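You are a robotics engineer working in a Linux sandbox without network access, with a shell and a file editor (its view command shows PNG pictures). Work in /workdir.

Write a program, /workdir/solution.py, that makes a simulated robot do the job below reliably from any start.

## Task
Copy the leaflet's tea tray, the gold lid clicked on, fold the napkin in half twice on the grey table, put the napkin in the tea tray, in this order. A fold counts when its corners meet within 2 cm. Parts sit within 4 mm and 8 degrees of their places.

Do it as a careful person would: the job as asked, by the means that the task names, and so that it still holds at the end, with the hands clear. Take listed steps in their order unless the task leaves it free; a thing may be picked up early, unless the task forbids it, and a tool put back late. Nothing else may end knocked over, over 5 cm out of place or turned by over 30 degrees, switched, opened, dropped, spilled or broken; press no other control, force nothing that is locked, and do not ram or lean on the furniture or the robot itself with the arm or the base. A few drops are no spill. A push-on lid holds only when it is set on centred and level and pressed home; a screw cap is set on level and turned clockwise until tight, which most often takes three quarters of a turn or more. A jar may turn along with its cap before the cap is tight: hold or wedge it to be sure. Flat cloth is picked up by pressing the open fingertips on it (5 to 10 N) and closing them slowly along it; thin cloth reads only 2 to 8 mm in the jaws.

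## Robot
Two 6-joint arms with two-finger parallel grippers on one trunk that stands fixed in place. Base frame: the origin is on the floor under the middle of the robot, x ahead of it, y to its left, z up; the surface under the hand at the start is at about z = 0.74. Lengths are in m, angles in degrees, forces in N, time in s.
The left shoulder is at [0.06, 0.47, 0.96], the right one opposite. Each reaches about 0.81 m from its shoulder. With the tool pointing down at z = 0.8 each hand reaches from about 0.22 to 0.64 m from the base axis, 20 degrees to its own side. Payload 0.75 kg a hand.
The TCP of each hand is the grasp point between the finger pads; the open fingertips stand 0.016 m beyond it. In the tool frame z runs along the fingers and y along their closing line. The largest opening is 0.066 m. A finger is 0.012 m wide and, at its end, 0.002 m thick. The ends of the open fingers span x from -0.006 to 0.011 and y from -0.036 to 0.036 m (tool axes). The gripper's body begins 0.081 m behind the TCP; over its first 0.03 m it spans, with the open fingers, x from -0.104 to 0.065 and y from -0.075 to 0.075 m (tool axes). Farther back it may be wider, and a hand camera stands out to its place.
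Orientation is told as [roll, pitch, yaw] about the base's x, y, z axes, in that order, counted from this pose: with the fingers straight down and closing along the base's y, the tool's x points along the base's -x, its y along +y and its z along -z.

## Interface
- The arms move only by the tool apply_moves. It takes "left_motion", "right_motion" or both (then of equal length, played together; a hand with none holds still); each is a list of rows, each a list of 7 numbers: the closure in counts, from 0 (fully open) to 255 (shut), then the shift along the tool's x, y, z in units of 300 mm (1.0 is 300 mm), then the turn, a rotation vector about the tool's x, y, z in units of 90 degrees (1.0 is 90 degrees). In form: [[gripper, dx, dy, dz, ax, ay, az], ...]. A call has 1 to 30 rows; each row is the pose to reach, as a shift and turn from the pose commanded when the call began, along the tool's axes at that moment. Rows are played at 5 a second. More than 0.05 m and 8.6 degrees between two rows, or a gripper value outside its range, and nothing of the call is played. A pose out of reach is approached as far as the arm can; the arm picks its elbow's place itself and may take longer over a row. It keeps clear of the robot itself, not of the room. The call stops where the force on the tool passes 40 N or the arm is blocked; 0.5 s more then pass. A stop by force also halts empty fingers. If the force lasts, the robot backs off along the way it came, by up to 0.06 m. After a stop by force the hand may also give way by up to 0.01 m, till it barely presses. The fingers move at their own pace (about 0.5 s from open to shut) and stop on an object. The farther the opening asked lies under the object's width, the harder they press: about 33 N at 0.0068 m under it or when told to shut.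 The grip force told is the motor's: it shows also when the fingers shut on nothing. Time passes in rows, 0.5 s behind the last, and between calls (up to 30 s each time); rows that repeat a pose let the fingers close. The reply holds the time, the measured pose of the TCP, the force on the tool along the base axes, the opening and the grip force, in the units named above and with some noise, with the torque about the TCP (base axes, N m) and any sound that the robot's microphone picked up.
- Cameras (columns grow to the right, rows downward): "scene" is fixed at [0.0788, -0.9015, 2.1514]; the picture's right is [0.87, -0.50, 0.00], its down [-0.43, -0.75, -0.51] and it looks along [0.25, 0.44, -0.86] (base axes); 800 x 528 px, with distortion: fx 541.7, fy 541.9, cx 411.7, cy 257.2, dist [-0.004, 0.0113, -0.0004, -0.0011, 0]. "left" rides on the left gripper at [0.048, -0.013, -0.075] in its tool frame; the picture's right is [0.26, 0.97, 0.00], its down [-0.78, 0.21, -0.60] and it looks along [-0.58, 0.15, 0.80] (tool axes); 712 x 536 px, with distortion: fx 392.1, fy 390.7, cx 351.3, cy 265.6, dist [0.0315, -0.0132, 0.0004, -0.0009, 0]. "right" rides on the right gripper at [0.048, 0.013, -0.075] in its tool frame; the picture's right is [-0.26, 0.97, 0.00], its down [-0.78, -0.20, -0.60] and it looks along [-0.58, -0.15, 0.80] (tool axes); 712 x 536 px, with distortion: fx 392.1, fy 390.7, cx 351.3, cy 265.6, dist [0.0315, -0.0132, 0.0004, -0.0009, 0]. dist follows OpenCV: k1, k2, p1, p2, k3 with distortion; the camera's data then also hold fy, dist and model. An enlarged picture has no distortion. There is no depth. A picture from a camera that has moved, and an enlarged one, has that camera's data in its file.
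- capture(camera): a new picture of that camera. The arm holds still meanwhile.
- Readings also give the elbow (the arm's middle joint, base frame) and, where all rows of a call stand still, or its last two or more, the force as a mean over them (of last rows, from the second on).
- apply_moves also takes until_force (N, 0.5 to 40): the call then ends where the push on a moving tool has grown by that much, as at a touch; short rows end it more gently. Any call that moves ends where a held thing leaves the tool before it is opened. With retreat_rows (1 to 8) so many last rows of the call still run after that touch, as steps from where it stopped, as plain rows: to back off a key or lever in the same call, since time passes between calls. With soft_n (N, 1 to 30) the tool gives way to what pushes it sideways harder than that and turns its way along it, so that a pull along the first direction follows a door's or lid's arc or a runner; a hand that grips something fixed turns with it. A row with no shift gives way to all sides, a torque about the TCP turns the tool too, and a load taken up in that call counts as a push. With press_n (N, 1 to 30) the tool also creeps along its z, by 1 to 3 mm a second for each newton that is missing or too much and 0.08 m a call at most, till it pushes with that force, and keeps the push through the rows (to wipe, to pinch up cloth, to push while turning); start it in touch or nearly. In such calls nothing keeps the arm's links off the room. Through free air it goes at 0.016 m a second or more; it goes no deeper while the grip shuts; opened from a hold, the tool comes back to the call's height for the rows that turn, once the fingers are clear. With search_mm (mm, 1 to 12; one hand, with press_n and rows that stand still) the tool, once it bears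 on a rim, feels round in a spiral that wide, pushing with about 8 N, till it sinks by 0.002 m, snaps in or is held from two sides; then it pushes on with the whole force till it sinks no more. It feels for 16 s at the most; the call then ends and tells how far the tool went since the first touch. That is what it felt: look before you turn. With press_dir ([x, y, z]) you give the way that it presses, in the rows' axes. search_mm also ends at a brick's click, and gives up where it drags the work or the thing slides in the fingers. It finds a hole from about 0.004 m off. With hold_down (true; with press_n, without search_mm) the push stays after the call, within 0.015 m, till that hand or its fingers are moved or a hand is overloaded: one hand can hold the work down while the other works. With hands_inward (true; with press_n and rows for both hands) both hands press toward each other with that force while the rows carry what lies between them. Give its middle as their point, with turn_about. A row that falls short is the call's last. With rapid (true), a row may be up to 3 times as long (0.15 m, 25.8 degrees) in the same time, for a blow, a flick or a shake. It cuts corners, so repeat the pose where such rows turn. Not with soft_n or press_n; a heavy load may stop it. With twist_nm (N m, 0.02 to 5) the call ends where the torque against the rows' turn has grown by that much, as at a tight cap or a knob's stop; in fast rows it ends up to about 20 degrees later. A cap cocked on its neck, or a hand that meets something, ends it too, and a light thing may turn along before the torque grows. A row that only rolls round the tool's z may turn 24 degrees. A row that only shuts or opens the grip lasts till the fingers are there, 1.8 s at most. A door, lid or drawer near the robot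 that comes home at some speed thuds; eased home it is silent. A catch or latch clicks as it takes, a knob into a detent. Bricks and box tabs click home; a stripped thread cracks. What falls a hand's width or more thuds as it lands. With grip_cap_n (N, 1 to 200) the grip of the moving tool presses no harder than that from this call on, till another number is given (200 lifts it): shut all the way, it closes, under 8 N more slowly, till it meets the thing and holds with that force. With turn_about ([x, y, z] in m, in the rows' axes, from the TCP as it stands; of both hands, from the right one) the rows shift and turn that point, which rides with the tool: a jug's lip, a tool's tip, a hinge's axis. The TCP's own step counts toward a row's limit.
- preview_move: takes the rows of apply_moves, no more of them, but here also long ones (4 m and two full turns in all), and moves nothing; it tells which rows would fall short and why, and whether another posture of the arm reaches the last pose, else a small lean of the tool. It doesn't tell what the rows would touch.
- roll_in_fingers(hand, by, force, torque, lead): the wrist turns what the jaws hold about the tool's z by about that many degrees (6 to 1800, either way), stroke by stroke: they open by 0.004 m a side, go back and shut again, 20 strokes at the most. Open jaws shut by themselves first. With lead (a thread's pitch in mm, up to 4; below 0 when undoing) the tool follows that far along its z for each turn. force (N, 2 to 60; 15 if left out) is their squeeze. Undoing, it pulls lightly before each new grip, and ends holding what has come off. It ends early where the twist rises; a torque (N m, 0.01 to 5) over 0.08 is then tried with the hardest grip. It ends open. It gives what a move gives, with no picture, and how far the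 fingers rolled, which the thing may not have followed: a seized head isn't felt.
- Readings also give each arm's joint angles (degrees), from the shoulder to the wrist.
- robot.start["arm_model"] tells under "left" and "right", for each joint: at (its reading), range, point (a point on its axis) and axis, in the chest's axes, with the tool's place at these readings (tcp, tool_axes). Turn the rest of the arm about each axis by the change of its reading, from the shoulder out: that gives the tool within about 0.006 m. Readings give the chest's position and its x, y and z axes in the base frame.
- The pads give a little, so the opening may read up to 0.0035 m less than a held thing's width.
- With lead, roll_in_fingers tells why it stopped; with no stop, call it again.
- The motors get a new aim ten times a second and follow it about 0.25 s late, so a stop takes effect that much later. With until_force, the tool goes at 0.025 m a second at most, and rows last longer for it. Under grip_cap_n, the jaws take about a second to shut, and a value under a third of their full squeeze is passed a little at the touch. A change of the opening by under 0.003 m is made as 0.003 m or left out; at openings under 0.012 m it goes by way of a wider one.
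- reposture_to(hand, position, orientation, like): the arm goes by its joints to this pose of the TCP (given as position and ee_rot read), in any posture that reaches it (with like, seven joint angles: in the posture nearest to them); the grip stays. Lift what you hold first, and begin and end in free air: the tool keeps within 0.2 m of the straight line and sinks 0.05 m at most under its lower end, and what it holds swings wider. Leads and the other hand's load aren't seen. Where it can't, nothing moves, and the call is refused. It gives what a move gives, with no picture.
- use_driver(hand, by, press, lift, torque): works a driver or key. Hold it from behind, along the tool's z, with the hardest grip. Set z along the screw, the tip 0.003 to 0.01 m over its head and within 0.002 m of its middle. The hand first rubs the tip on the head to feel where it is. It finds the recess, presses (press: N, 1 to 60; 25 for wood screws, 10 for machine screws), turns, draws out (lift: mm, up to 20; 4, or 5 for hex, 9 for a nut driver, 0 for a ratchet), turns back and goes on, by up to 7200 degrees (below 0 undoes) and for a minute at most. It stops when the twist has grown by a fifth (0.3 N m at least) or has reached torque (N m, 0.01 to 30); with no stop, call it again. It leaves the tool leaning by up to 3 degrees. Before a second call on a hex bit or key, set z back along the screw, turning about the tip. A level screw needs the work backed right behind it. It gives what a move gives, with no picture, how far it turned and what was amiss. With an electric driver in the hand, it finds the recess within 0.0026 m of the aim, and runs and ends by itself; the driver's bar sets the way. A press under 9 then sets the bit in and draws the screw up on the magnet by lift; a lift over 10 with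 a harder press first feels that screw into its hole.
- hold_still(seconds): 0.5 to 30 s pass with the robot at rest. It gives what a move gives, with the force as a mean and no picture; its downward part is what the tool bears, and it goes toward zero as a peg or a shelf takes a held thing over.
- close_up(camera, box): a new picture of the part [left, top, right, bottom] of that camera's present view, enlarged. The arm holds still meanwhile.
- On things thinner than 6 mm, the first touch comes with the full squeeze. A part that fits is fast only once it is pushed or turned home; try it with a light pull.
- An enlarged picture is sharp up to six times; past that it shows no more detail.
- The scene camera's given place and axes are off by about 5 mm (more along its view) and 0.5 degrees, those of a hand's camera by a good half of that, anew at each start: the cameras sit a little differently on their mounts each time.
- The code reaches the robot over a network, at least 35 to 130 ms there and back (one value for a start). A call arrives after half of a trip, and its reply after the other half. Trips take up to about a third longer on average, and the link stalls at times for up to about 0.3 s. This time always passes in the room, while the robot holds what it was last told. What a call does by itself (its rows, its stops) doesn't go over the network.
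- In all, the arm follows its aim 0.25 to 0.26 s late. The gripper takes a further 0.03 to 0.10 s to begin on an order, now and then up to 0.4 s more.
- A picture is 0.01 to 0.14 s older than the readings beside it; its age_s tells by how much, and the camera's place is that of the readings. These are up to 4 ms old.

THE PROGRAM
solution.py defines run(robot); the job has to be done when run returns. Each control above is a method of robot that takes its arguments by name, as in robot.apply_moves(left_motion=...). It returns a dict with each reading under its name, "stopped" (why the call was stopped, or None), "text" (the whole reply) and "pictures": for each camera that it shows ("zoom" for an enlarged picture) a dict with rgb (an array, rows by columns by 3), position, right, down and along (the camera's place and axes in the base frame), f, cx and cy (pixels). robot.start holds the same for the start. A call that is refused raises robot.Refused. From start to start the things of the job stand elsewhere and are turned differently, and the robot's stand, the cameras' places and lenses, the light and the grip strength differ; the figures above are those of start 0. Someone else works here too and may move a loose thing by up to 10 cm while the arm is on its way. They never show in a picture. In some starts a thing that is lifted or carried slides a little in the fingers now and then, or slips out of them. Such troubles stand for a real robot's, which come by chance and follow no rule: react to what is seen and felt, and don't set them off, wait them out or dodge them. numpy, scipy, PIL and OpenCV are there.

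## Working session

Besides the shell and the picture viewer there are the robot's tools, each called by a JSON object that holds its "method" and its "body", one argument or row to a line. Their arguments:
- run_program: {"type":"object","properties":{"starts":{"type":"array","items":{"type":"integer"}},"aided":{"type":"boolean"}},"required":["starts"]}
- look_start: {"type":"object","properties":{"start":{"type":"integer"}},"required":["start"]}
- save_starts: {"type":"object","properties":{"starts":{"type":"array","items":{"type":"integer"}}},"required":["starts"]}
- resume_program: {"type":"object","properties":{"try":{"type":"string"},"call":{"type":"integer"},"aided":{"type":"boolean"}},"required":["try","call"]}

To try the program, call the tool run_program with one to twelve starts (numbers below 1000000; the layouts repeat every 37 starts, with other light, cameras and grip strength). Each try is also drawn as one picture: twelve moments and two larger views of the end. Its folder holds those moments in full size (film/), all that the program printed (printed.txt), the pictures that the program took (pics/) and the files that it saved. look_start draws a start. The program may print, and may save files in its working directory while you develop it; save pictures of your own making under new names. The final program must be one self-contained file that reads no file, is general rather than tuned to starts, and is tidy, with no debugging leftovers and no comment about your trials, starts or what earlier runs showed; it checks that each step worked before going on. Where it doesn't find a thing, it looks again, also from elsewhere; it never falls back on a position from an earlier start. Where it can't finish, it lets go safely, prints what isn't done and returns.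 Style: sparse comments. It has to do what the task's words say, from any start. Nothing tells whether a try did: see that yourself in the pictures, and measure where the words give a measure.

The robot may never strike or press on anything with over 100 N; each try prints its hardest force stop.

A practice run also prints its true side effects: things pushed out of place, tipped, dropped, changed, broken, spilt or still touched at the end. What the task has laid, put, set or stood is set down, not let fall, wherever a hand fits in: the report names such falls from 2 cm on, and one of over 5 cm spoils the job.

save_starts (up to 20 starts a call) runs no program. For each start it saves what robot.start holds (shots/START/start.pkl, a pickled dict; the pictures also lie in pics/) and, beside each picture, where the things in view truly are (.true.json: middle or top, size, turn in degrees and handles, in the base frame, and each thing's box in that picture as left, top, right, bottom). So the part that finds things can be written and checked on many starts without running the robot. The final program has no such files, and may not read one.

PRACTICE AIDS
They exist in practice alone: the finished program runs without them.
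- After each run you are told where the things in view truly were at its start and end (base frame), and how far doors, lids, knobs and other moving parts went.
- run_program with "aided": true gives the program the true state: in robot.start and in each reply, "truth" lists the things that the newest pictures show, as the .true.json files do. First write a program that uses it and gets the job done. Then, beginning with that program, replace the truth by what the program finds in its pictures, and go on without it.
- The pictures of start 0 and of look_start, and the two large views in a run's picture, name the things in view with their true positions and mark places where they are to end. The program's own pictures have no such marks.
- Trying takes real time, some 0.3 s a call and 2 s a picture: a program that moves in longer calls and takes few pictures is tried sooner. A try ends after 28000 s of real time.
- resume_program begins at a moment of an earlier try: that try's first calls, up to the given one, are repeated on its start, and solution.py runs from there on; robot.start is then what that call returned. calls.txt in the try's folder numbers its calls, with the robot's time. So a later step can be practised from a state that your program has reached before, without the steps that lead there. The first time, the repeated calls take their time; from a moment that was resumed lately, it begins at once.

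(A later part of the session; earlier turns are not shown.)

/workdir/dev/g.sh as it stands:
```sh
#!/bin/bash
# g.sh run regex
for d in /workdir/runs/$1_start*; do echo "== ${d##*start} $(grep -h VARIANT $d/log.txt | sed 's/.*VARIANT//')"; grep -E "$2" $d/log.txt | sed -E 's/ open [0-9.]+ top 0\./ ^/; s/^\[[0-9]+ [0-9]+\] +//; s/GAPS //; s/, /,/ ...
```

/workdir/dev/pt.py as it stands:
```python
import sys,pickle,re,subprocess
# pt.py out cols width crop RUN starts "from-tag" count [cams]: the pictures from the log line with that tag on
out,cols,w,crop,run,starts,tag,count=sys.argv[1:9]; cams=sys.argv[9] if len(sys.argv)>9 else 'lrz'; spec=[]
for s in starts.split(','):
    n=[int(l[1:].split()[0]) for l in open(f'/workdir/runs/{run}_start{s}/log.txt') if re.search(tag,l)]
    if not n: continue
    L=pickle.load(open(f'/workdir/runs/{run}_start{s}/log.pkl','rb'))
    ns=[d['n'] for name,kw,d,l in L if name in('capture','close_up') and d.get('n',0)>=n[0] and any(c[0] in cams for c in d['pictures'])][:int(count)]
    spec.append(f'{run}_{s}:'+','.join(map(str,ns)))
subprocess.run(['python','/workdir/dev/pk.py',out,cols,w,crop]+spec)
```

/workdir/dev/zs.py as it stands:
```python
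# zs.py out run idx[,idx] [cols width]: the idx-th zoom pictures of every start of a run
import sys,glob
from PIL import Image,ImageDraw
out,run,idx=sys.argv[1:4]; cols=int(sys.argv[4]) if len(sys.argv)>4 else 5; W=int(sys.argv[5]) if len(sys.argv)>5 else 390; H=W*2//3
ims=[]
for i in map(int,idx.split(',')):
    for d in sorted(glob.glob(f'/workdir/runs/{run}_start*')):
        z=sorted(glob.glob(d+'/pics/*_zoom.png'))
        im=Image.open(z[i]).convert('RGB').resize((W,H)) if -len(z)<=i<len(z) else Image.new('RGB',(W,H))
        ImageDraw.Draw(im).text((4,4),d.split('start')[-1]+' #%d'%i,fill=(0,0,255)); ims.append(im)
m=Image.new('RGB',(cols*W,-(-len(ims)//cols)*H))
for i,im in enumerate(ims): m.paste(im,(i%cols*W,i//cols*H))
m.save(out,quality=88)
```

{"method": "run_program", "body": {
  "starts": [12,49,86,123,160,197,234,271,308,345],
  "aided": true
}}

```text
start 12: the program ran to its end; ended at 251 s after 135 calls; force stops 0; side effects: none; picture: runs/034_start12/film.png
truly, at the start (base frame, m): small tea cup middle [0.302, 0.528, 0.767], turned -171.0 degrees; small tea cup middle [0.642, 0.343, 0.767], turned 64.0 degrees; honey pot middle [0.728, 0.306, 0.777], turned -121.0 degrees; honey pot lid middle [0.284, 0.393, 0.754], turned 155.0 degrees; tea caddy middle [0.428, 0.483, 0.773], turned 168.0 degrees; tea strainer middle [0.464, 0.576, 0.754], turned -94.0 degrees; caddy lid middle [0.5, 0.399, 0.748], turned -68.0 degrees; napkin middle [0.458, 0.088, 0.74], its own corners [[0.283, 0.267, 0.741], [0.283, -0.077, 0.741], [0.624, -0.084, 0.741], [0.625, 0.26, 0.741]], 100% lying open; grey table top [0.585, 0.06, 0.74], turned -90.0 degrees; tea tray top [0.396, -0.285, 0.746], turned -90.0 degrees; tea tray middle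 [0.44, -0.285, 0.749], turned -90.0 degrees
truly, at the end (base frame, m): small tea cup middle [0.302, 0.528, 0.767], turned -171.0 degrees; small tea cup middle [0.642, 0.343, 0.767], turned 64.0 degrees; honey pot middle [0.728, 0.306, 0.777], turned -121.0 degrees; honey pot lid middle [0.284, 0.393, 0.754], turned 155.0 degrees; tea caddy middle [0.428, 0.483, 0.773], turned 168.0 degrees; tea strainer middle [0.464, 0.576, 0.754], turned -94.0 degrees; caddy lid middle [0.5, 0.399, 0.748], turned -68.0 degrees; napkin middle [0.384, -0.264, 0.76], its own corners [[0.511, -0.223, 0.766], [0.507, -0.267, 0.759], [0.363, -0.205, 0.747], [0.372, -0.1, 0.765]], 34% lying open; grey table top [0.585, 0.06, 0.74], turned -90.0 degrees; tea tray top [0.396, -0.285, 0.746], turned -90.0 degrees; tea tray middle [0.44, -0.285, 0.749], turned -90.0 degrees

start 49: the program ran to its end; ended at 280 s after 152 calls; force stops 0; side effects: none; picture: runs/034_start49/film.png
truly, at the start (base frame, m): small tea cup middle [0.302, 0.528, 0.767], turned -171.0 degrees; small tea cup middle [0.642, 0.343, 0.767], turned 64.0 degrees; honey pot middle [0.728, 0.306, 0.777], turned -121.0 degrees; honey pot lid middle [0.284, 0.393, 0.754], turned 155.0 degrees; tea caddy middle [0.428, 0.483, 0.773], turned 168.0 degrees; tea strainer middle [0.464, 0.576, 0.754], turned -94.0 degrees; caddy lid middle [0.5, 0.399, 0.748], turned -68.0 degrees; napkin middle [0.458, 0.088, 0.74], its own corners [[0.283, 0.267, 0.741], [0.283, -0.077, 0.741], [0.624, -0.084, 0.741], [0.625, 0.26, 0.741]], 100% lying open; grey table top [0.585, 0.06, 0.74], turned -90.0 degrees; tea tray top [0.396, -0.285, 0.746], turned -90.0 degrees; tea tray middle [0.44, -0.285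, 0.749], turned -90.0 degrees
truly, at the end (base frame, m): small tea cup middle [0.302, 0.528, 0.767], turned -171.0 degrees; small tea cup middle [0.642, 0.343, 0.767], turned 64.0 degrees; honey pot middle [0.728, 0.306, 0.777], turned -121.0 degrees; honey pot lid middle [0.284, 0.393, 0.754], turned 155.0 degrees; tea caddy middle [0.428, 0.483, 0.773], turned 168.0 degrees; tea strainer middle [0.464, 0.576, 0.754], turned -94.0 degrees; caddy lid middle [0.5, 0.399, 0.748], turned -68.0 degrees; napkin middle [0.369, -0.294, 0.752], its own corners [[0.463, -0.189, 0.747], [0.451, -0.244, 0.754], [0.447, -0.243, 0.748], [0.384, -0.173, 0.747]], 30% lying open; grey table top [0.585, 0.06, 0.74], turned -90.0 degrees; tea tray top [0.396, -0.285, 0.746], turned -90.0 degrees; tea tray middle [0.44, -0.285, 0.749], turned -90.0 degrees

start 86: the program ran to its end; ended at 266 s after 140 calls; force stops 0; side effects: none; picture: runs/034_start86/film.png
truly, at the start (base frame, m): small tea cup middle [0.302, 0.528, 0.767], turned -171.0 degrees; small tea cup middle [0.642, 0.343, 0.767], turned 64.0 degrees; honey pot middle [0.728, 0.306, 0.777], turned -121.0 degrees; honey pot lid middle [0.284, 0.393, 0.754], turned 155.0 degrees; tea caddy middle [0.428, 0.484, 0.773], turned 168.0 degrees; tea strainer middle [0.464, 0.576, 0.754], turned -94.0 degrees; caddy lid middle [0.5, 0.4, 0.748], turned -68.0 degrees; napkin middle [0.458, 0.088, 0.74], its own corners [[0.283, 0.267, 0.741], [0.283, -0.076, 0.741], [0.624, -0.083, 0.741], [0.624, 0.26, 0.741]], 100% lying open; grey table top [0.585, 0.06, 0.74], turned -90.0 degrees; tea tray top [0.397, -0.285, 0.746], turned -90.0 degrees; tea tray middle [0.44, -0.285, 0.749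], turned -90.0 degrees
truly, at the end (base frame, m): small tea cup middle [0.302, 0.528, 0.767], turned -171.0 degrees; small tea cup middle [0.642, 0.343, 0.767], turned 64.0 degrees; honey pot middle [0.728, 0.306, 0.777], turned -121.0 degrees; honey pot lid middle [0.284, 0.393, 0.754], turned 155.0 degrees; tea caddy middle [0.428, 0.484, 0.773], turned 168.0 degrees; tea strainer middle [0.464, 0.576, 0.754], turned -94.0 degrees; caddy lid middle [0.5, 0.4, 0.748], turned -68.0 degrees; napkin middle [0.398, -0.275, 0.753], its own corners [[0.336, -0.141, 0.761], [0.391, -0.139, 0.761], [0.432, -0.31, 0.748], [0.256, -0.305, 0.741]], 37% lying open; grey table top [0.585, 0.06, 0.74], turned -90.0 degrees; tea tray top [0.397, -0.285, 0.746], turned -90.0 degrees; tea tray middle [0.44, -0.285, 0.749], turned -90.0 degrees

start 123: the program ran to its end; ended at 259 s after 136 calls; force stops 0; side effects: none; picture: runs/034_start123/film.png
truly, at the start (base frame, m): small tea cup middle [0.302, 0.528, 0.767], turned -171.0 degrees; small tea cup middle [0.642, 0.343, 0.767], turned 64.0 degrees; honey pot middle [0.728, 0.306, 0.777], turned -121.0 degrees; honey pot lid middle [0.284, 0.393, 0.754], turned 155.0 degrees; tea caddy middle [0.428, 0.483, 0.773], turned 168.0 degrees; tea strainer middle [0.464, 0.576, 0.754], turned -94.0 degrees; caddy lid middle [0.5, 0.399, 0.748], turned -68.0 degrees; napkin middle [0.458, 0.088, 0.74], its own corners [[0.283, 0.267, 0.741], [0.283, -0.077, 0.741], [0.624, -0.084, 0.741], [0.625, 0.26, 0.741]], 100% lying open; grey table top [0.585, 0.06, 0.74], turned -90.0 degrees; tea tray top [0.396, -0.285, 0.746], turned -90.0 degrees; tea tray middle [0.44, -0.285, 0.749], turned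 -90.0 degrees
truly, at the end (base frame, m): small tea cup middle [0.302, 0.528, 0.767], turned -171.0 degrees; small tea cup middle [0.642, 0.343, 0.767], turned 64.0 degrees; honey pot middle [0.728, 0.306, 0.777], turned -121.0 degrees; honey pot lid middle [0.284, 0.393, 0.754], turned 155.0 degrees; tea caddy middle [0.428, 0.483, 0.773], turned 168.0 degrees; tea strainer middle [0.464, 0.576, 0.754], turned -94.0 degrees; caddy lid middle [0.5, 0.399, 0.748], turned -68.0 degrees; napkin middle [0.379, -0.292, 0.754], its own corners [[0.476, -0.187, 0.747], [0.483, -0.225, 0.752], [0.272, -0.325, 0.753], [0.362, -0.155, 0.747]], 33% lying open; grey table top [0.585, 0.06, 0.74], turned -90.0 degrees; tea tray top [0.396, -0.285, 0.746], turned -90.0 degrees; tea tray middle [0.44, -0.285, 0.749], turned -90.0 degrees

start 160: the program ran to its end; ended at 271 s after 138 calls; force stops 0; side effects: none; picture: runs/034_start160/film.png
truly, at the start (base frame, m): small tea cup middle [0.302, 0.528, 0.767], turned -171.0 degrees; small tea cup middle [0.642, 0.343, 0.767], turned 64.0 degrees; honey pot middle [0.728, 0.306, 0.777], turned -121.0 degrees; honey pot lid middle [0.284, 0.393, 0.754], turned 155.0 degrees; tea caddy middle [0.428, 0.484, 0.773], turned 168.0 degrees; tea strainer middle [0.464, 0.576, 0.754], turned -94.0 degrees; caddy lid middle [0.5, 0.4, 0.748], turned -68.0 degrees; napkin middle [0.458, 0.088, 0.74], its own corners [[0.283, 0.267, 0.741], [0.283, -0.076, 0.741], [0.624, -0.083, 0.741], [0.624, 0.26, 0.741]], 100% lying open; grey table top [0.585, 0.06, 0.74], turned -90.0 degrees; tea tray top [0.397, -0.285, 0.746], turned -90.0 degrees; tea tray middle [0.44, -0.285, 0.749], turned -90.0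 degrees
truly, at the end (base frame, m): small tea cup middle [0.302, 0.528, 0.767], turned -171.0 degrees; small tea cup middle [0.642, 0.343, 0.767], turned 64.0 degrees; honey pot middle [0.728, 0.306, 0.777], turned -121.0 degrees; honey pot lid middle [0.284, 0.393, 0.754], turned 155.0 degrees; tea caddy middle [0.428, 0.484, 0.773], turned 168.0 degrees; tea strainer middle [0.464, 0.576, 0.754], turned -94.0 degrees; caddy lid middle [0.5, 0.4, 0.748], turned -68.0 degrees; napkin middle [0.381, -0.282, 0.75], its own corners [[0.448, -0.164, 0.747], [0.452, -0.223, 0.751], [0.442, -0.202, 0.749], [0.43, -0.163, 0.748]], 29% lying open; grey table top [0.585, 0.06, 0.74], turned -90.0 degrees; tea tray top [0.397, -0.285, 0.746], turned -90.0 degrees; tea tray middle [0.44, -0.285, 0.749], turned -90.0 degrees

start 197: the program ran to its end; ended at 250 s after 136 calls; force stops 0; side effects: none; picture: runs/034_start197/film.png
truly, at the start (base frame, m): small tea cup middle [0.302, 0.528, 0.767], turned -171.0 degrees; small tea cup middle [0.642, 0.343, 0.767], turned 64.0 degrees; honey pot middle [0.728, 0.306, 0.777], turned -121.0 degrees; honey pot lid middle [0.284, 0.393, 0.754], turned 155.0 degrees; tea caddy middle [0.428, 0.484, 0.773], turned 168.0 degrees; tea strainer middle [0.464, 0.576, 0.754], turned -94.0 degrees; caddy lid middle [0.5, 0.4, 0.748], turned -68.0 degrees; napkin middle [0.458, 0.088, 0.74], its own corners [[0.283, 0.267, 0.741], [0.283, -0.076, 0.741], [0.624, -0.083, 0.741], [0.624, 0.26, 0.741]], 100% lying open; grey table top [0.585, 0.06, 0.74], turned -90.0 degrees; tea tray top [0.397, -0.285, 0.746], turned -90.0 degrees; tea tray middle [0.44, -0.285, 0.749], turned -90.0 degrees
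truly, at the end (base frame, m): small tea cup middle [0.302, 0.528, 0.767], turned -171.0 degrees; small tea cup middle [0.642, 0.343, 0.767], turned 64.0 degrees; honey pot middle [0.728, 0.306, 0.777], turned -121.0 degrees; honey pot lid middle [0.284, 0.393, 0.754], turned 155.0 degrees; tea caddy middle [0.428, 0.484, 0.773], turned 168.0 degrees; tea strainer middle [0.464, 0.576, 0.754], turned -94.0 degrees; caddy lid middle [0.5, 0.4, 0.748], turned -68.0 degrees; napkin middle [0.383, -0.293, 0.752], its own corners [[0.464, -0.177, 0.747], [0.459, -0.25, 0.752], [0.452, -0.256, 0.75], [0.437, -0.175, 0.747]], 29% lying open; grey table top [0.585, 0.06, 0.74], turned -90.0 degrees; tea tray top [0.397, -0.285, 0.746], turned -90.0 degrees; tea tray middle [0.44, -0.285, 0.749], turned -90.0 degrees

start 234: the program ran to its end; ended at 250 s after 136 calls; force stops 0; side effects: none; picture: runs/034_start234/film.png
truly, at the start (base frame, m): small tea cup middle [0.302, 0.528, 0.767], turned -171.0 degrees; small tea cup middle [0.642, 0.343, 0.767], turned 64.0 degrees; honey pot middle [0.728, 0.306, 0.777], turned -121.0 degrees; honey pot lid middle [0.284, 0.393, 0.754], turned 155.0 degrees; tea caddy middle [0.428, 0.483, 0.773], turned 168.0 degrees; tea strainer middle [0.464, 0.576, 0.754], turned -94.0 degrees; caddy lid middle [0.5, 0.399, 0.748], turned -68.0 degrees; napkin middle [0.458, 0.088, 0.74], its own corners [[0.283, 0.267, 0.741], [0.283, -0.077, 0.741], [0.624, -0.084, 0.741], [0.625, 0.26, 0.741]], 100% lying open; grey table top [0.585, 0.06, 0.74], turned -90.0 degrees; tea tray top [0.396, -0.285, 0.746], turned -90.0 degrees; tea tray middle [0.44, -0.285, 0.749], turned -90.0 degrees
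truly, at the end (base frame, m): small tea cup middle [0.302, 0.528, 0.767], turned -171.0 degrees; small tea cup middle [0.642, 0.343, 0.767], turned 64.0 degrees; honey pot middle [0.728, 0.306, 0.777], turned -121.0 degrees; honey pot lid middle [0.284, 0.393, 0.754], turned 155.0 degrees; tea caddy middle [0.428, 0.483, 0.773], turned 168.0 degrees; caddy lid middle [0.5, 0.399, 0.748], turned -68.0 degrees; napkin middle [0.386, -0.296, 0.756], its own corners [[0.453, -0.182, 0.747], [0.43, -0.227, 0.748], [0.443, -0.254, 0.749], [0.407, -0.18, 0.747]], 25% lying open; grey table top [0.585, 0.06, 0.74], turned -90.0 degrees; tea tray top [0.396, -0.285, 0.746], turned -90.0 degrees; tea tray middle [0.44, -0.285, 0.749], turned -90.0 degrees

start 271: the program ran to its end; ended at 258 s after 137 calls; force stops 0; side effects: none; picture: runs/034_start271/film.png
truly, at the start (base frame, m): small tea cup middle [0.302, 0.528, 0.767], turned -171.0 degrees; small tea cup middle [0.642, 0.343, 0.767], turned 64.0 degrees; honey pot middle [0.728, 0.306, 0.777], turned -121.0 degrees; honey pot lid middle [0.284, 0.393, 0.754], turned 155.0 degrees; tea caddy middle [0.428, 0.483, 0.773], turned 168.0 degrees; tea strainer middle [0.464, 0.576, 0.754], turned -94.0 degrees; caddy lid middle [0.5, 0.399, 0.748], turned -68.0 degrees; napkin middle [0.458, 0.088, 0.74], its own corners [[0.283, 0.267, 0.741], [0.283, -0.077, 0.741], [0.624, -0.084, 0.741], [0.625, 0.26, 0.741]], 100% lying open; grey table top [0.585, 0.06, 0.74], turned -90.0 degrees; tea tray top [0.396, -0.285, 0.746], turned -90.0 degrees; tea tray middle [0.44, -0.285, 0.749], turned -90.0 degrees
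truly, at the end (base frame, m): small tea cup middle [0.302, 0.528, 0.767], turned -171.0 degrees; small tea cup middle [0.642, 0.343, 0.767], turned 64.0 degrees; honey pot middle [0.728, 0.306, 0.777], turned -121.0 degrees; honey pot lid middle [0.284, 0.393, 0.754], turned 155.0 degrees; tea caddy middle [0.428, 0.483, 0.773], turned 168.0 degrees; tea strainer middle [0.464, 0.576, 0.754], turned -94.0 degrees; caddy lid middle [0.5, 0.399, 0.748], turned -68.0 degrees; napkin middle [0.385, -0.285, 0.749], its own corners [[0.457, -0.161, 0.747], [0.484, -0.268, 0.747], [0.467, -0.235, 0.747], [0.433, -0.158, 0.747]], 33% lying open; grey table top [0.585, 0.06, 0.74], turned -90.0 degrees; tea tray top [0.396, -0.285, 0.746], turned -90.0 degrees; tea tray middle [0.44, -0.285, 0.749], turned -90.0 degrees

start 308: the program ran to its end; ended at 256 s after 135 calls; force stops 0; side effects: none; picture: runs/034_start308/film.png
truly, at the start (base frame, m): small tea cup middle [0.302, 0.528, 0.767], turned -171.0 degrees; small tea cup middle [0.642, 0.343, 0.767], turned 64.0 degrees; honey pot middle [0.728, 0.306, 0.777], turned -121.0 degrees; tea caddy middle [0.428, 0.483, 0.773], turned 168.0 degrees; tea strainer middle [0.464, 0.576, 0.754], turned -94.0 degrees; caddy lid middle [0.5, 0.399, 0.748], turned -68.0 degrees; napkin middle [0.458, 0.088, 0.74], its own corners [[0.283, 0.267, 0.741], [0.283, -0.077, 0.741], [0.624, -0.084, 0.741], [0.625, 0.26, 0.741]], 100% lying open; grey table top [0.585, 0.06, 0.74], turned -90.0 degrees; tea tray top [0.396, -0.285, 0.746], turned -90.0 degrees
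truly, at the end (base frame, m): small tea cup middle [0.302, 0.528, 0.767], turned -171.0 degrees; small tea cup middle [0.642, 0.343, 0.767], turned 64.0 degrees; honey pot middle [0.728, 0.306, 0.777], turned -121.0 degrees; honey pot lid middle [0.284, 0.393, 0.754], turned 155.0 degrees; tea caddy middle [0.428, 0.483, 0.773], turned 168.0 degrees; tea strainer middle [0.464, 0.576, 0.754], turned -94.0 degrees; caddy lid middle [0.5, 0.399, 0.748], turned -68.0 degrees; napkin middle [0.385, -0.281, 0.751], its own corners [[0.451, -0.164, 0.747], [0.45, -0.22, 0.753], [0.453, -0.203, 0.748], [0.422, -0.159, 0.747]], 29% lying open; grey table top [0.585, 0.06, 0.74], turned -90.0 degrees; tea tray top [0.396, -0.285, 0.746], turned -90.0 degrees; tea tray middle [0.44, -0.285, 0.749], turned -90.0 degrees

start 345: the program ran to its end; ended at 289 s after 144 calls; force stops 0; side effects: none; picture: runs/034_start345/film.png
truly, at the start (base frame, m): small tea cup middle [0.302, 0.528, 0.767], turned -171.0 degrees; small tea cup middle [0.642, 0.343, 0.767], turned 64.0 degrees; honey pot middle [0.728, 0.306, 0.777], turned -121.0 degrees; honey pot lid middle [0.284, 0.393, 0.754], turned 155.0 degrees; tea caddy middle [0.428, 0.483, 0.773], turned 168.0 degrees; tea strainer middle [0.464, 0.576, 0.754], turned -94.0 degrees; caddy lid middle [0.5, 0.399, 0.748], turned -68.0 degrees; napkin middle [0.458, 0.088, 0.74], its own corners [[0.283, 0.267, 0.741], [0.283, -0.077, 0.741], [0.624, -0.084, 0.741], [0.625, 0.26, 0.741]], 100% lying open; grey table top [0.585, 0.06, 0.74], turned -90.0 degrees; tea tray top [0.396, -0.285, 0.746], turned -90.0 degrees
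truly, at the end (base frame, m): small tea cup middle [0.302, 0.528, 0.767], turned -171.0 degrees; small tea cup middle [0.642, 0.343, 0.767], turned 64.0 degrees; honey pot middle [0.728, 0.306, 0.777], turned -121.0 degrees; honey pot lid middle [0.284, 0.393, 0.754], turned 155.0 degrees; tea caddy middle [0.428, 0.483, 0.773], turned 168.0 degrees; tea strainer middle [0.464, 0.576, 0.754], turned -94.0 degrees; caddy lid middle [0.5, 0.399, 0.748], turned -68.0 degrees; napkin middle [0.37, -0.294, 0.755], its own corners [[0.403, -0.173, 0.747], [0.444, -0.251, 0.753], [0.433, -0.244, 0.747], [0.416, -0.173, 0.747]], 24% lying open; grey table top [0.585, 0.06, 0.74], turned -90.0 degrees; tea tray top [0.396, -0.285, 0.746], turned -90.0 degrees; tea tray middle [0.44, -0.285, 0.749], turned -90.0 degrees
```

```bash
cd /workdir; dev/g.sh 034 "PINCH 2|rel |2 hang|2 crest|2 laid|2 opened|FOLD 2|SPUN 2|END|low " 100 | grep -v VARIANT | sed 's/PINCH 2/P/'; python dev/zs.py dev/n049.jpg 034 1,2 5 390
```

```text
== 12  {'F': 7, 'slack': 0.006, 'press': 0, 'deep': 0.003, 'e': 0.0015, 'op': 0.045}
P [0.0046,0.0061] behind 0.24 1
rel [[-2,12,3],[-8,7,-4]] [0.0046,0.0061]
rel [[0,12,4],[-49,-5,-60]] [0.002,0.0017]
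2 hang [[-8,-83,-10],[-26,-181,-172],[-6,4,312],[-24,-94,150]] open 0.12 top 1.077
rel [[3,16,5],[-23,-165,-167]] [0.002,0.0017]
2 crest [[-13,-81,1],[-19,-172,-129],[212,4,129],[206,-87,-1]] ^884
low left None
low right None
2 laid [[-18,-93,5],[104,-183,-11],[69,2,11],[191,-88,-5]] ^789
rel [[3,13,4],[107,-170,-7]] [0.002,0.0017]
2 opened [[-20,-86,14],[118,-169,0],[56,-5,0],[194,-88,-14]] ^789
FOLD 2 [[-20,-84,5],[133,-171,0],[42,-2,0],[195,-89,-5]] ^786
SPUN 2 [[-116,-79,3],[12,-195,0],[41,-27,0],[169,-143,-3]] ^786
END [[-139,123,-1],[-144,62,-12],[-4,-44,-7],[-9,-105,-18]] ^8
== 123  {'F': 7, 'slack': 0.006, 'press': 1, 'deep': 0.007, 'e': 0.0015, 'op': 0.045}
P [0.0048,0.0069] behind 0 1
rel [[-0,14,5],[-7,11,-4]] [0.0048,0.0069]
rel [[-0,13,5],[-52,0,-60]] [0.002,0.0018]
2 hang [[11,-82,-9],[21,-153,-176],[-12,-7,312],[-2,-78,145]] open 0.14 top 1.075
rel [[0,15,6],[21,-138,-170]] [0.002,0.0018]
2 crest [[-5,-85,0],[-60,-177,-131],[197,-6,131],[142,-98,0]] ^885
low left None
low right None
2 laid [[-10,-91,0],[74,-195,-13],[52,-6,13],[136,-110,0]] ^782
rel [[0,13,6],[74,-182,-7]] [0.002,0.0018]
2 opened [[-27,-95,0],[73,-198,-3],[47,-4,3],[147,-107,0]] ^779
FOLD 2 [[-31,-97,0],[86,-200,-5],[34,-2,5],[151,-105,0]] ^779
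SPUN 2 [[-132,4,0],[-157,-153,-4],[17,-31,4],[-8,-188,0]] ^78
END [[-114,32,0],[-211,-100,1],[7,-38,5],[-90,-170,6]] ^782
== 160  {'F': 7, 'slack': 0.006, 'press': 0, 'deep': 0.003, 'e': 0.005, 'op': 0.054}
P [0.004,0.0061] behind 0.16 1
rel [[-2,14,8],[-16,14,-4]] [0.004,0.0061]
rel [[-1,14,8],[-5,13,-20]] [0.0032,0.0025]
2 hang [[-13,-1,0],[-8,-1,-25],[-25,-4,304],[-20,-4,279]] open 0.08 top 1.069
rel [[-2,15,8],[-10,14,-17]] [0.0032,0.0025]
2 crest [[-1,-15,1],[-10,-1,-24],[211,1,120],[202,15,95]] ^878
low left None
low right None
2 laid [[-1,-15,1],[-15,-1,-13],[81,1,15],[67,15,1]] ^772
rel [[-1,14,9],[-16,13,-4]] [0.0032,0.0025]
2 opened [[-2,-14,1],[-9,-2,0],[44,-7,2],[37,5,1]] ^771
FOLD 2 [[-2,-14,1],[-8,-4,-1],[44,-5,2],[38,5,0]] ^768
SPUN 2 [[-14,-4,2],[-15,11,1],[23,-46,2],[22,-31,1]] ^778
END [[-18,1,1],[-10,21,-2],[4,-59,4],[12,-39,1]] ^778
== 197  {'F': 7, 'slack': 0.006, 'press': 1, 'deep': 0.003, 'e': 0.002, 'op': 0.062}
P [0.0115,0.0074] behind 0 0.92
rel [[-4,14,-2],[-3,4,-4]] [0.0115,0.0074]
rel [[-3,15,-2],[-2,8,-3]] [0.0115,0.0028]
2 hang [[-4,-12,-4],[1,-6,-1],[-31,9,293],[-26,15,296]] open 0.07 top 1.055
rel [[-3,17,-2],[-2,11,-3]] [0.0115,0.0028]
2 crest [[-8,-21,0],[1,-7,-2],[211,14,107],[220,28,105]] ^866
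low left None
low right None
2 laid [[-8,-30,0],[1,-7,2],[87,11,4],[96,34,6]] ^784
rel [[-2,15,-2],[-1,8,0]] [0.0115,0.0028]
2 opened [[-13,-28,0],[7,-8,0],[75,-7,0],[95,13,0]] ^777
FOLD 2 [[-13,-28,0],[8,-7,1],[73,-8,0],[94,13,1]] ^775
SPUN 2 [[-32,-2,0],[-6,-17,-4],[30,-57,5],[56,-72,1]] ^774
END [[-27,2,0],[-7,-6,-2],[-5,-73,5],[15,-81,3]] ^779
== 234  {'F': 7, 'slack': 0.006, 'press': 0, 'deep': 0.007, 'e': 0.0015, 'op': 0.045}
P [0.0031,0.0019] behind 0 1
rel [[-2,14,-1],[-1,10,-5]] [0.0031,0.0019]
rel [[-1,15,-1],[-0,10,-5]] [0.0029,0.0019]
2 hang [[-2,-4,-2],[1,-5,-4],[-3,7,312],[0,6,310]] open 0.07 top 1.073
rel [[1,18,1],[2,13,-3]] [0.0029,0.0019]
2 crest [[-13,-20,0],[0,-5,-4],[207,-2,125],[220,13,121]] ^881
low left None
low right None
2 laid [[-14,-27,0],[1,-5,-4],[63,-8,8],[78,14,4]] ^77
rel [[2,14,-0],[3,9,-4]] [0.0029,0.0019]
2 opened [[-16,-28,1],[17,-6,-3],[44,-13,4],[77,9,0]] ^767
FOLD 2 [[-16,-28,0],[20,-5,0],[42,-14,2],[78,9,2]] ^769
SPUN 2 [[-34,6,0],[2,-22,1],[0,-40,1],[36,-68,2]] ^771
END [[-46,2,0],[13,-27,1],[-23,-45,1],[36,-74,2]] ^789
== 271  {'F': 7, 'slack': 0.006, 'press': 1, 'deep': 0.007, 'e': 0.005, 'op': 0.054}
P [0.0062,0.0053] behind 0.12 0.96
rel [[-1,14,1],[-0,8,-4]] [0.0062,0.0053]
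rel [[1,14,1],[2,11,-4]] [0.0025,0.0025]
2 hang [[-12,-4,0],[0,-3,-6],[-46,30,305],[-34,31,299]] open 0.07 top 1.06
rel [[2,16,2],[2,13,-4]] [0.0025,0.0025]
2 crest [[-4,-24,0],[1,-3,-6],[225,11,113],[230,32,107]] ^868
low left None
low right None
2 laid [[-4,-24,0],[0,-3,-6],[95,8,9],[99,29,3]] ^768
rel [[3,14,2],[3,11,-4]] [0.0025,0.0025]
2 opened [[-7,-22,0],[-33,-4,-1],[98,7,0],[72,25,-1]] ^762
FOLD 2 [[-7,-23,0],[-26,-5,-8],[92,6,8],[73,24,0]] ^762
SPUN 2 [[-22,-9,0],[-22,17,-5],[70,-72,5],[70,-46,0]] ^759
END [[-24,3,0],[-17,33,0],[27,-107,0],[34,-77,0]] ^77
== 308  {'F': 7, 'slack': 0.006, 'press': 0, 'deep': 0.003, 'e': 0.002, 'op': 0.062}
P [0.0112,0.0029] behind 0.04 0.96
rel [[-4,13,-2],[-3,7,-5]] [0.0112,0.0029]
rel [[-4,14,-2],[-3,11,-4]] [0.0112,0.0029]
2 hang [[-3,-21,-3],[0,-3,-3],[-23,15,294],[-20,33,294]] open 0.07 top 1.056
rel [[-2,16,-1],[-2,13,-4]] [0.0112,0.0029]
2 crest [[-7,-27,1],[0,-3,-3],[196,8,107],[203,32,103]] ^867
low left None
low right None
2 laid [[-8,-27,0],[1,-4,-3],[70,6,5],[79,29,2]] ^768
rel [[-1,14,-2],[-0,10,-5]] [0.0112,0.0029]
2 opened [[-9,-25,0],[27,-5,-7],[45,8,7],[81,28,0]] ^768
FOLD 2 [[-10,-25,0],[29,-6,-7],[42,9,7],[81,28,0]] ^771
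SPUN 2 [[-26,-5,0],[-10,-6,-6],[36,-26,6],[52,-27,0]] ^771
END [[-29,5,0],[3,17,-5],[-1,-56,6],[31,-44,1]] ^782
== 345  {'F': 7, 'slack': 0.006, 'press': 1, 'deep': 0.003, 'e': 0.0015, 'op': 0.045}
P [0.0029,0.0083] behind 0 1
rel [[5,11,32],[1,10,-3]] [0.0029,0.0083]
rel [[-0,12,32],[1,11,-4]] [0.0027,0.0018]
2 hang [[0,8,0],[-4,-2,-35],[-10,6,344],[-14,-4,309]] open 0.1 top 1.088
rel [[4,14,32],[-0,12,-3]] [0.0027,0.0018]
2 crest [[-7,8,0],[-3,-3,-34],[226,31,154],[230,20,120]] ^895
low left None
low right None
2 laid [[-8,7,1],[0,-2,-35],[84,31,36],[92,22,0]] ^788
rel [[1,12,31],[1,10,-4]] [0.0027,0.0016]
2 opened [[-4,10,1],[17,-13,-25],[71,30,25],[92,7,-1]] ^776
FOLD 2 [[-6,9,0],[20,-16,-19],[66,30,19],[92,5,0]] ^777
SPUN 2 [[10,6,1],[-15,-3,-23],[40,-75,23],[15,-84,-1]] ^776
END [[13,0,0],[-11,7,-6],[41,-78,6],[17,-71,0]] ^784
== 49  {'F': 7, 'slack': 0.006, 'press': 1, 'deep': 0.003, 'e': 0.005, 'op': 0.054}
P [0.0051,0.0035] behind 0 1
rel [[2,10,-2],[1,9,-6]] [0.0051,0.0035]
rel [[2,10,-2],[3,9,-5]] [0.0026,0.0018]
2 hang [[7,-54,-6],[0,-1,-3],[-7,-18,297],[-14,35,300]] open 0.09 top 1.062
rel [[4,11,-1],[4,10,-4]] [0.0026,0.0018]
2 crest [[-25,-81,0],[1,-1,-3],[198,-19,111],[224,61,108]] ^872
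low left None
low right None
2 laid [[-27,-85,0],[1,-1,-3],[66,-19,6],[94,65,3]] ^783
rel [[3,11,-3],[4,10,-6]] [0.0026,0.0018]
2 opened [[-25,-77,0],[-2,3,-10],[57,-21,10],[80,59,0]] ^777
FOLD 2 [[-27,-77,0],[-11,3,-7],[59,-21,8],[75,59,1]] ^778
SPUN 2 [[-84,-2,0],[-3,8,-6],[3,-57,7],[84,-47,1]] ^774
END [[-79,16,0],[-4,1,-6],[-12,-55,7],[63,-70,1]] ^783
== 86  {'F': 7, 'slack': 0.006, 'press': 0, 'deep': 0.007, 'e': 0.002, 'op': 0.062}
P [0.0109,0.0095] behind 0.16 0.96
rel [[-5,15,-4],[-18,10,-5]] [0.0109,0.0095]
rel [[-7,16,-3],[-65,-3,-60]] [0.0112,0.0088]
2 hang [[23,-119,-2],[-24,-131,-134],[-23,3,294],[-70,-9,162]] open 0.13 top 1.055
rel [[-5,19,-2],[-29,-112,-136]] [0.0112,0.0085]
2 crest [[-4,-133,0],[-55,-132,-104],[191,0,105],[140,1,1]] ^865
low left None
low right None
2 laid [[-4,-135,0],[80,-123,-2],[66,-1,3],[150,11,1]] ^775
rel [[-5,15,-3],[75,-108,-5]] [0.0112,0.0088]
2 opened [[6,-139,-1],[94,-135,1],[40,3,0],[128,7,2]] ^772
FOLD 2 [[7,-140,0],[98,-134,1],[37,1,0],[128,7,1]] ^771
SPUN 2 [[-92,-127,0],[-32,-160,1],[44,-26,0],[104,-59,1]] ^772
END [[-80,-164,-20],[41,-171,-13],[55,2,0],[176,-5,7]] ^775
```

View /workdir/dev/n049.jpg

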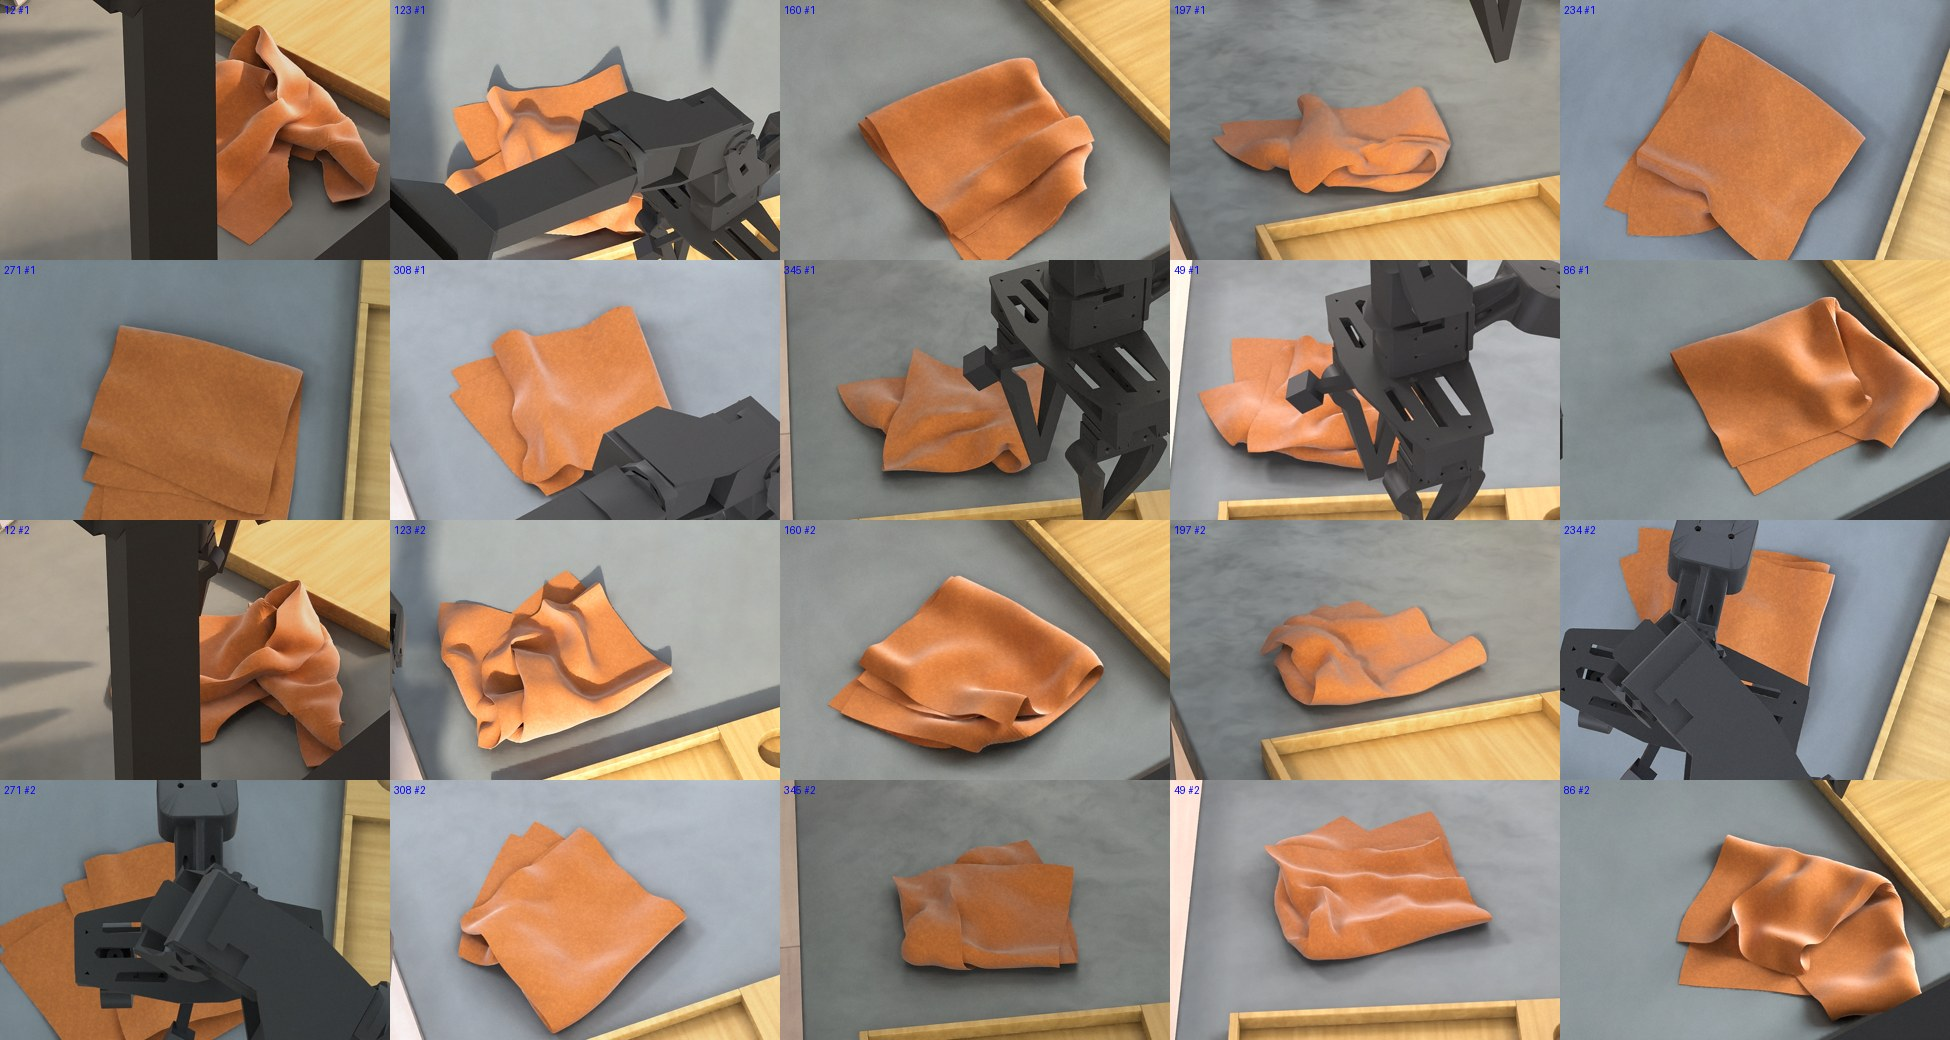

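```bash
cd /workdir; dev/g.sh 033 "SPUN|pressed seen|2 pinched|2 lifted|2 hang|2 laid|FOLD 2|PINCH 2" 100 | grep -v VARIANT | head -120 | awk '/^==/{n=0} {n++; if(!/2 hang/ || !h[FNR-n]++) print}' | cut -c1-110
```

```text
== 12  {'door': False, 'x': 0.02, 'lean': 26, 'inset': 0.003, 'delta': -0.004, 'last': 'toward'}
SPUN [[-12,32,0],[-12,30,-1],[-338,-34,1],[-338,-36,0]] ^756
pressed seen 6
pressed seen 3.6
2 pinched [[-17,36,0],[-10,31,-1],[-310,-36,1],[-303,-41,0]] ^771
PINCH 2 [0.0038,0.0035]
2 lifted [[-12,34,0],[-12,31,-1],[-272,-31,1],[-272,-34,0]] ^81
2 hang [[-13,44,3],[-4,34,-10],[-28,7,14],[-19,-3,1]] ^922
2 laid -1 10 [[-10,48,0],[38,18,0],[-66,20,0],[-18,-10,0]] ^784
2 laid 1 10 [[5,49,0],[-8,24,-1],[11,20,2],[-2,-5,1]] ^787
2 laid -1 30 [[-22,64,0],[31,19,1],[-57,44,-1],[-4,-1,0]] ^78
FOLD 2 [[-22,64,-1],[31,19,1],[-57,44,-2],[-4,-1,0]] ^78
== 123  {'door': False, 'x': 0.025, 'lean': 38, 'inset': 0.003, 'delta': -0.004, 'last': 'toward'}
SPUN [[-5,22,0],[-5,30,-1],[-342,-3,1],[-342,5,0]] ^755
pressed seen 4.6
pressed seen 3
2 pinched [[-9,27,0],[-6,34,-1],[-307,-4,1],[-304,3,0]] ^773
PINCH 2 [0.002,0.005]
2 lifted [[-8,27,0],[-6,33,-1],[-278,-7,1],[-276,-1,0]] ^805
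2 hang [[-9,42,4],[10,50,4],[-28,-10,0],[-9,-2,0]] ^92
2 laid -1 10 [[-11,44,1],[14,46,1],[-26,-10,-1],[-1,-8,-1]] ^786
2 laid 1 10 [[2,37,0],[11,57,0],[-12,-12,1],[-3,8,1]] ^771
2 laid -1 30 [[-12,41,0],[10,60,1],[-24,-21,-1],[-2,-2,0]] ^786
FOLD 2 [[-12,40,0],[9,60,1],[-23,-22,-1],[-2,-2,0]] ^774
== 160  {'door': False, 'x': 0.02, 'lean': 26, 'inset': 0.003, 'delta': -0.004, 'last': 'away'}
SPUN [[-7,15,0],[-7,29,-1],[-340,-13,1],[-340,1,0]] ^761
pressed seen 3.6
2 pinched [[-11,22,0],[-6,33,-1],[-310,-15,1],[-305,-4,0]] ^775
PINCH 2 [0.004,0.004]
2 lifted [[-10,21,0],[-6,33,-1],[-279,-16,1],[-275,-4,0]] ^806
2 hang [[-14,19,2],[-4,45,4],[-29,-12,-3],[-19,14,-1]] ^921
2 laid -1 30 [[-7,19,0],[3,50,0],[-8,-20,-1],[2,11,-1]] ^769
== 197  {'door': False, 'x': 0.025, 'lean': 26, 'inset': 0.003, 'delta': -0.004, 'last': 'away'}
SPUN [[-15,33,0],[-13,29,-1],[-337,-35,1],[-335,-39,0]] ^756
pressed seen 5.2
pressed seen 3.2
2 pinched [[-10,35,0],[-14,32,-1],[-300,-36,1],[-304,-39,0]] ^773
PINCH 2 [0.0047,0.0053]
2 lifted [[-4,35,-1],[-18,33,-1],[-257,-26,0],[-271,-28,0]] ^809
2 hang [[2,51,1],[22,61,-5],[-52,-4,6],[-32,6,0]] ^924
2 laid -1 30 [[-5,53,0],[27,74,1],[-32,-21,-2],[0,0,-1]] ^769
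== 234  {'door': False, 'x': 0.02, 'lean': 38, 'inset': 0.003, 'delta': -0.004, 'last': 'away'}
SPUN [[-10,27,0],[-9,27,-1],[-341,-26,1],[-340,-26,0]] ^755
pressed seen 4.6
pressed seen 3.4
2 pinched [[-18,31,0],[-13,27,-1],[-311,-45,1],[-306,-49,0]] ^771
PINCH 2 [0.0012,0.0055]
2 lifted [[-16,30,0],[-14,27,-1],[-281,-46,1],[-279,-49,0]] ^807
2 hang [[-3,41,7],[-12,55,6],[-31,-13,1],[-40,1,0]] ^924
2 laid -1 30 [[-6,41,-1],[10,53,0],[-15,-12,-2],[1,0,-1]] ^801
2 laid -1 10 [[-9,43,-1],[3,54,0],[-13,-8,-2],[-1,3,-1]] ^772
2 laid 1 10 [[12,24,-1],[41,22,-15],[-35,4,14],[-6,2,0]] ^773
FOLD 2 [[12,24,-1],[42,22,-14],[-36,4,13],[-6,2,0]] ^774
== 271  {'door': False, 'x': 0.025, 'lean': 38, 'inset': 0.003, 'delta': -0.004, 'last': 'away'}
SPUN [[-13,33,0],[-11,30,-1],[-341,-28,1],[-339,-31,0]] ^755
pressed seen 2.6
2 pinched [[-19,36,0],[-14,33,-1],[-312,-34,1],[-307,-37,0]] ^772
PINCH 2 [0.0017,0.0042]
2 lifted [[-16,34,0],[-17,33,-1],[-271,-40,1],[-272,-41,0]] ^806
2 hang [[-11,55,9],[4,39,-10],[-40,11,16],[-25,-5,-3]] ^918
2 laid -1 30 [[-17,58,0],[79,28,0],[-100,20,0],[-4,-10,0]] ^8
2 laid -1 10 [[-18,64,0],[41,27,0],[-72,28,0],[-13,-9,0]] ^774
2 laid 1 10 [[2,60,1],[-6,48,-11],[-3,11,13],[-11,-1,1]] ^772
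FOLD 2 [[1,60,1],[-8,47,-9],[0,10,12],[-9,-3,2]] ^773
== 308  {'door': True, 'x': 0.02, 'lean': 22, 'inset': 0.01, 'delta': 0.004, 'last': 'toward'}
SPUN [[-9,-8,0],[-8,-8,0],[-342,-24,0],[-341,-24,0]] ^756
pressed seen 11.5
2 pinched [[-15,-4,0],[-8,-5,0],[-299,-18,0],[-292,-19,0]] ^764
PINCH 2 [0.005,0.0054]
2 lifted [[-15,-2,0],[-9,-3,-1],[-270,-7,1],[-264,-8,0]] ^808
2 hang [[-3,0,15],[9,8,-5],[-57,4,8],[-45,12,-12]] ^926
2 laid -1 10 [[-22,-6,0],[35,1,-1],[-104,-12,0],[-47,-5,-1]] ^778
2 laid 1 10 [[-4,-23,0],[1,14,-1],[-76,-14,1],[-71,23,0]] ^78
2 laid -1 30 [[-21,-3,0],[27,11,1],[-21,-12,-2],[27,2,-1]] ^786
FOLD 2 [[-21,-3,0],[27,10,1],[-22,-11,-2],[26,2,-1]] ^782
== 345  {'door': True, 'x': 0.025, 'lean': 22, 'inset': 0.01, 'delta': 0.004, 'last': 'away'}
SPUN [[-8,-3,-1],[-9,-9,0],[-340,-29,-1],[-341,-35,0]] ^757
pressed seen 11.9
pressed seen 10.3
2 pinched [[-17,3,0],[-6,-5,0],[-297,-25,0],[-286,-33,0]] ^788
PINCH 2 [0.004,0.0044]
2 lifted [[-18,2,0],[-6,-5,0],[-264,-29,0],[-252,-36,0]] ^81
2 hang [[-16,-2,16],[-11,-15,-16],[-19,-15,2],[-14,-28,-30]] ^924
2 laid -1 30 [[-17,5,0],[64,-15,4],[-85,-15,-1],[-4,-35,3]] ^775
2 laid -1 10 [[-16,2,0],[91,-5,0],[-75,-29,0],[32,-36,0]] ^777
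2 laid 1 10 [[2,0,1],[-20,-7,-9],[-23,-17,9],[-45,-24,-1]] ^777
FOLD 2 [[2,0,1],[-19,-6,-7],[-24,-18,7],[-45,-24,-1]] ^769
== 49  {'door': False, 'x': 0.025, 'lean': 26, 'inset': 0.003, 'delta': -0.004, 'last': 'toward'}
SPUN [[-12,30,0],[-12,28,-1],[-342,-33,1],[-342,-35,0]] ^755
pressed seen -1.2
pressed seen 2.8
2 pinched [[-16,34,0],[-7,31,-1],[-310,-41,1],[-301,-44,0]] ^771
PINCH 2 [0.0022,0.002]
2 lifted [[-14,33,-1],[-8,31,-1],[-279,-31,0],[-273,-33,0]] ^808
2 hang [[-7,41,5],[-4,48,3],[-27,-14,0],[-24,-7,-2]] ^918
2 laid -1 10 [[-9,42,-1],[11,47,1],[-19,-14,-2],[1,-9,0]] ^774
2 laid 1 10 [[4,43,0],[9,53,-1],[-10,-9,2],[-5,1,1]] ^773
2 laid -1 30 [[-9,39,-1],[7,49,0],[-14,-15,-1],[2,-5,0]] ^774
FOLD 2 [[-8,38,-1],[7,49,0],[-14,-16,-1],[1,-5,0]] ^775
== 86  {'door': False, 'x': 0.02, 'lean': 38, 'inset': 0.003, 'delta': -0.004, 'last': 'toward'}
SPUN [[-14,33,-1],[-12,28,-1],[-338,-42,0],[-336,-47,0]] ^755
pressed seen 4.6
pressed seen 5
pressed seen 0.6
```

```bash
cd /workdir; python dev/pt.py dev/n050.jpg 5 390 120,20,600,380 033 12,49,86,123 "2 pressed" 5 l
```

```text
20
```

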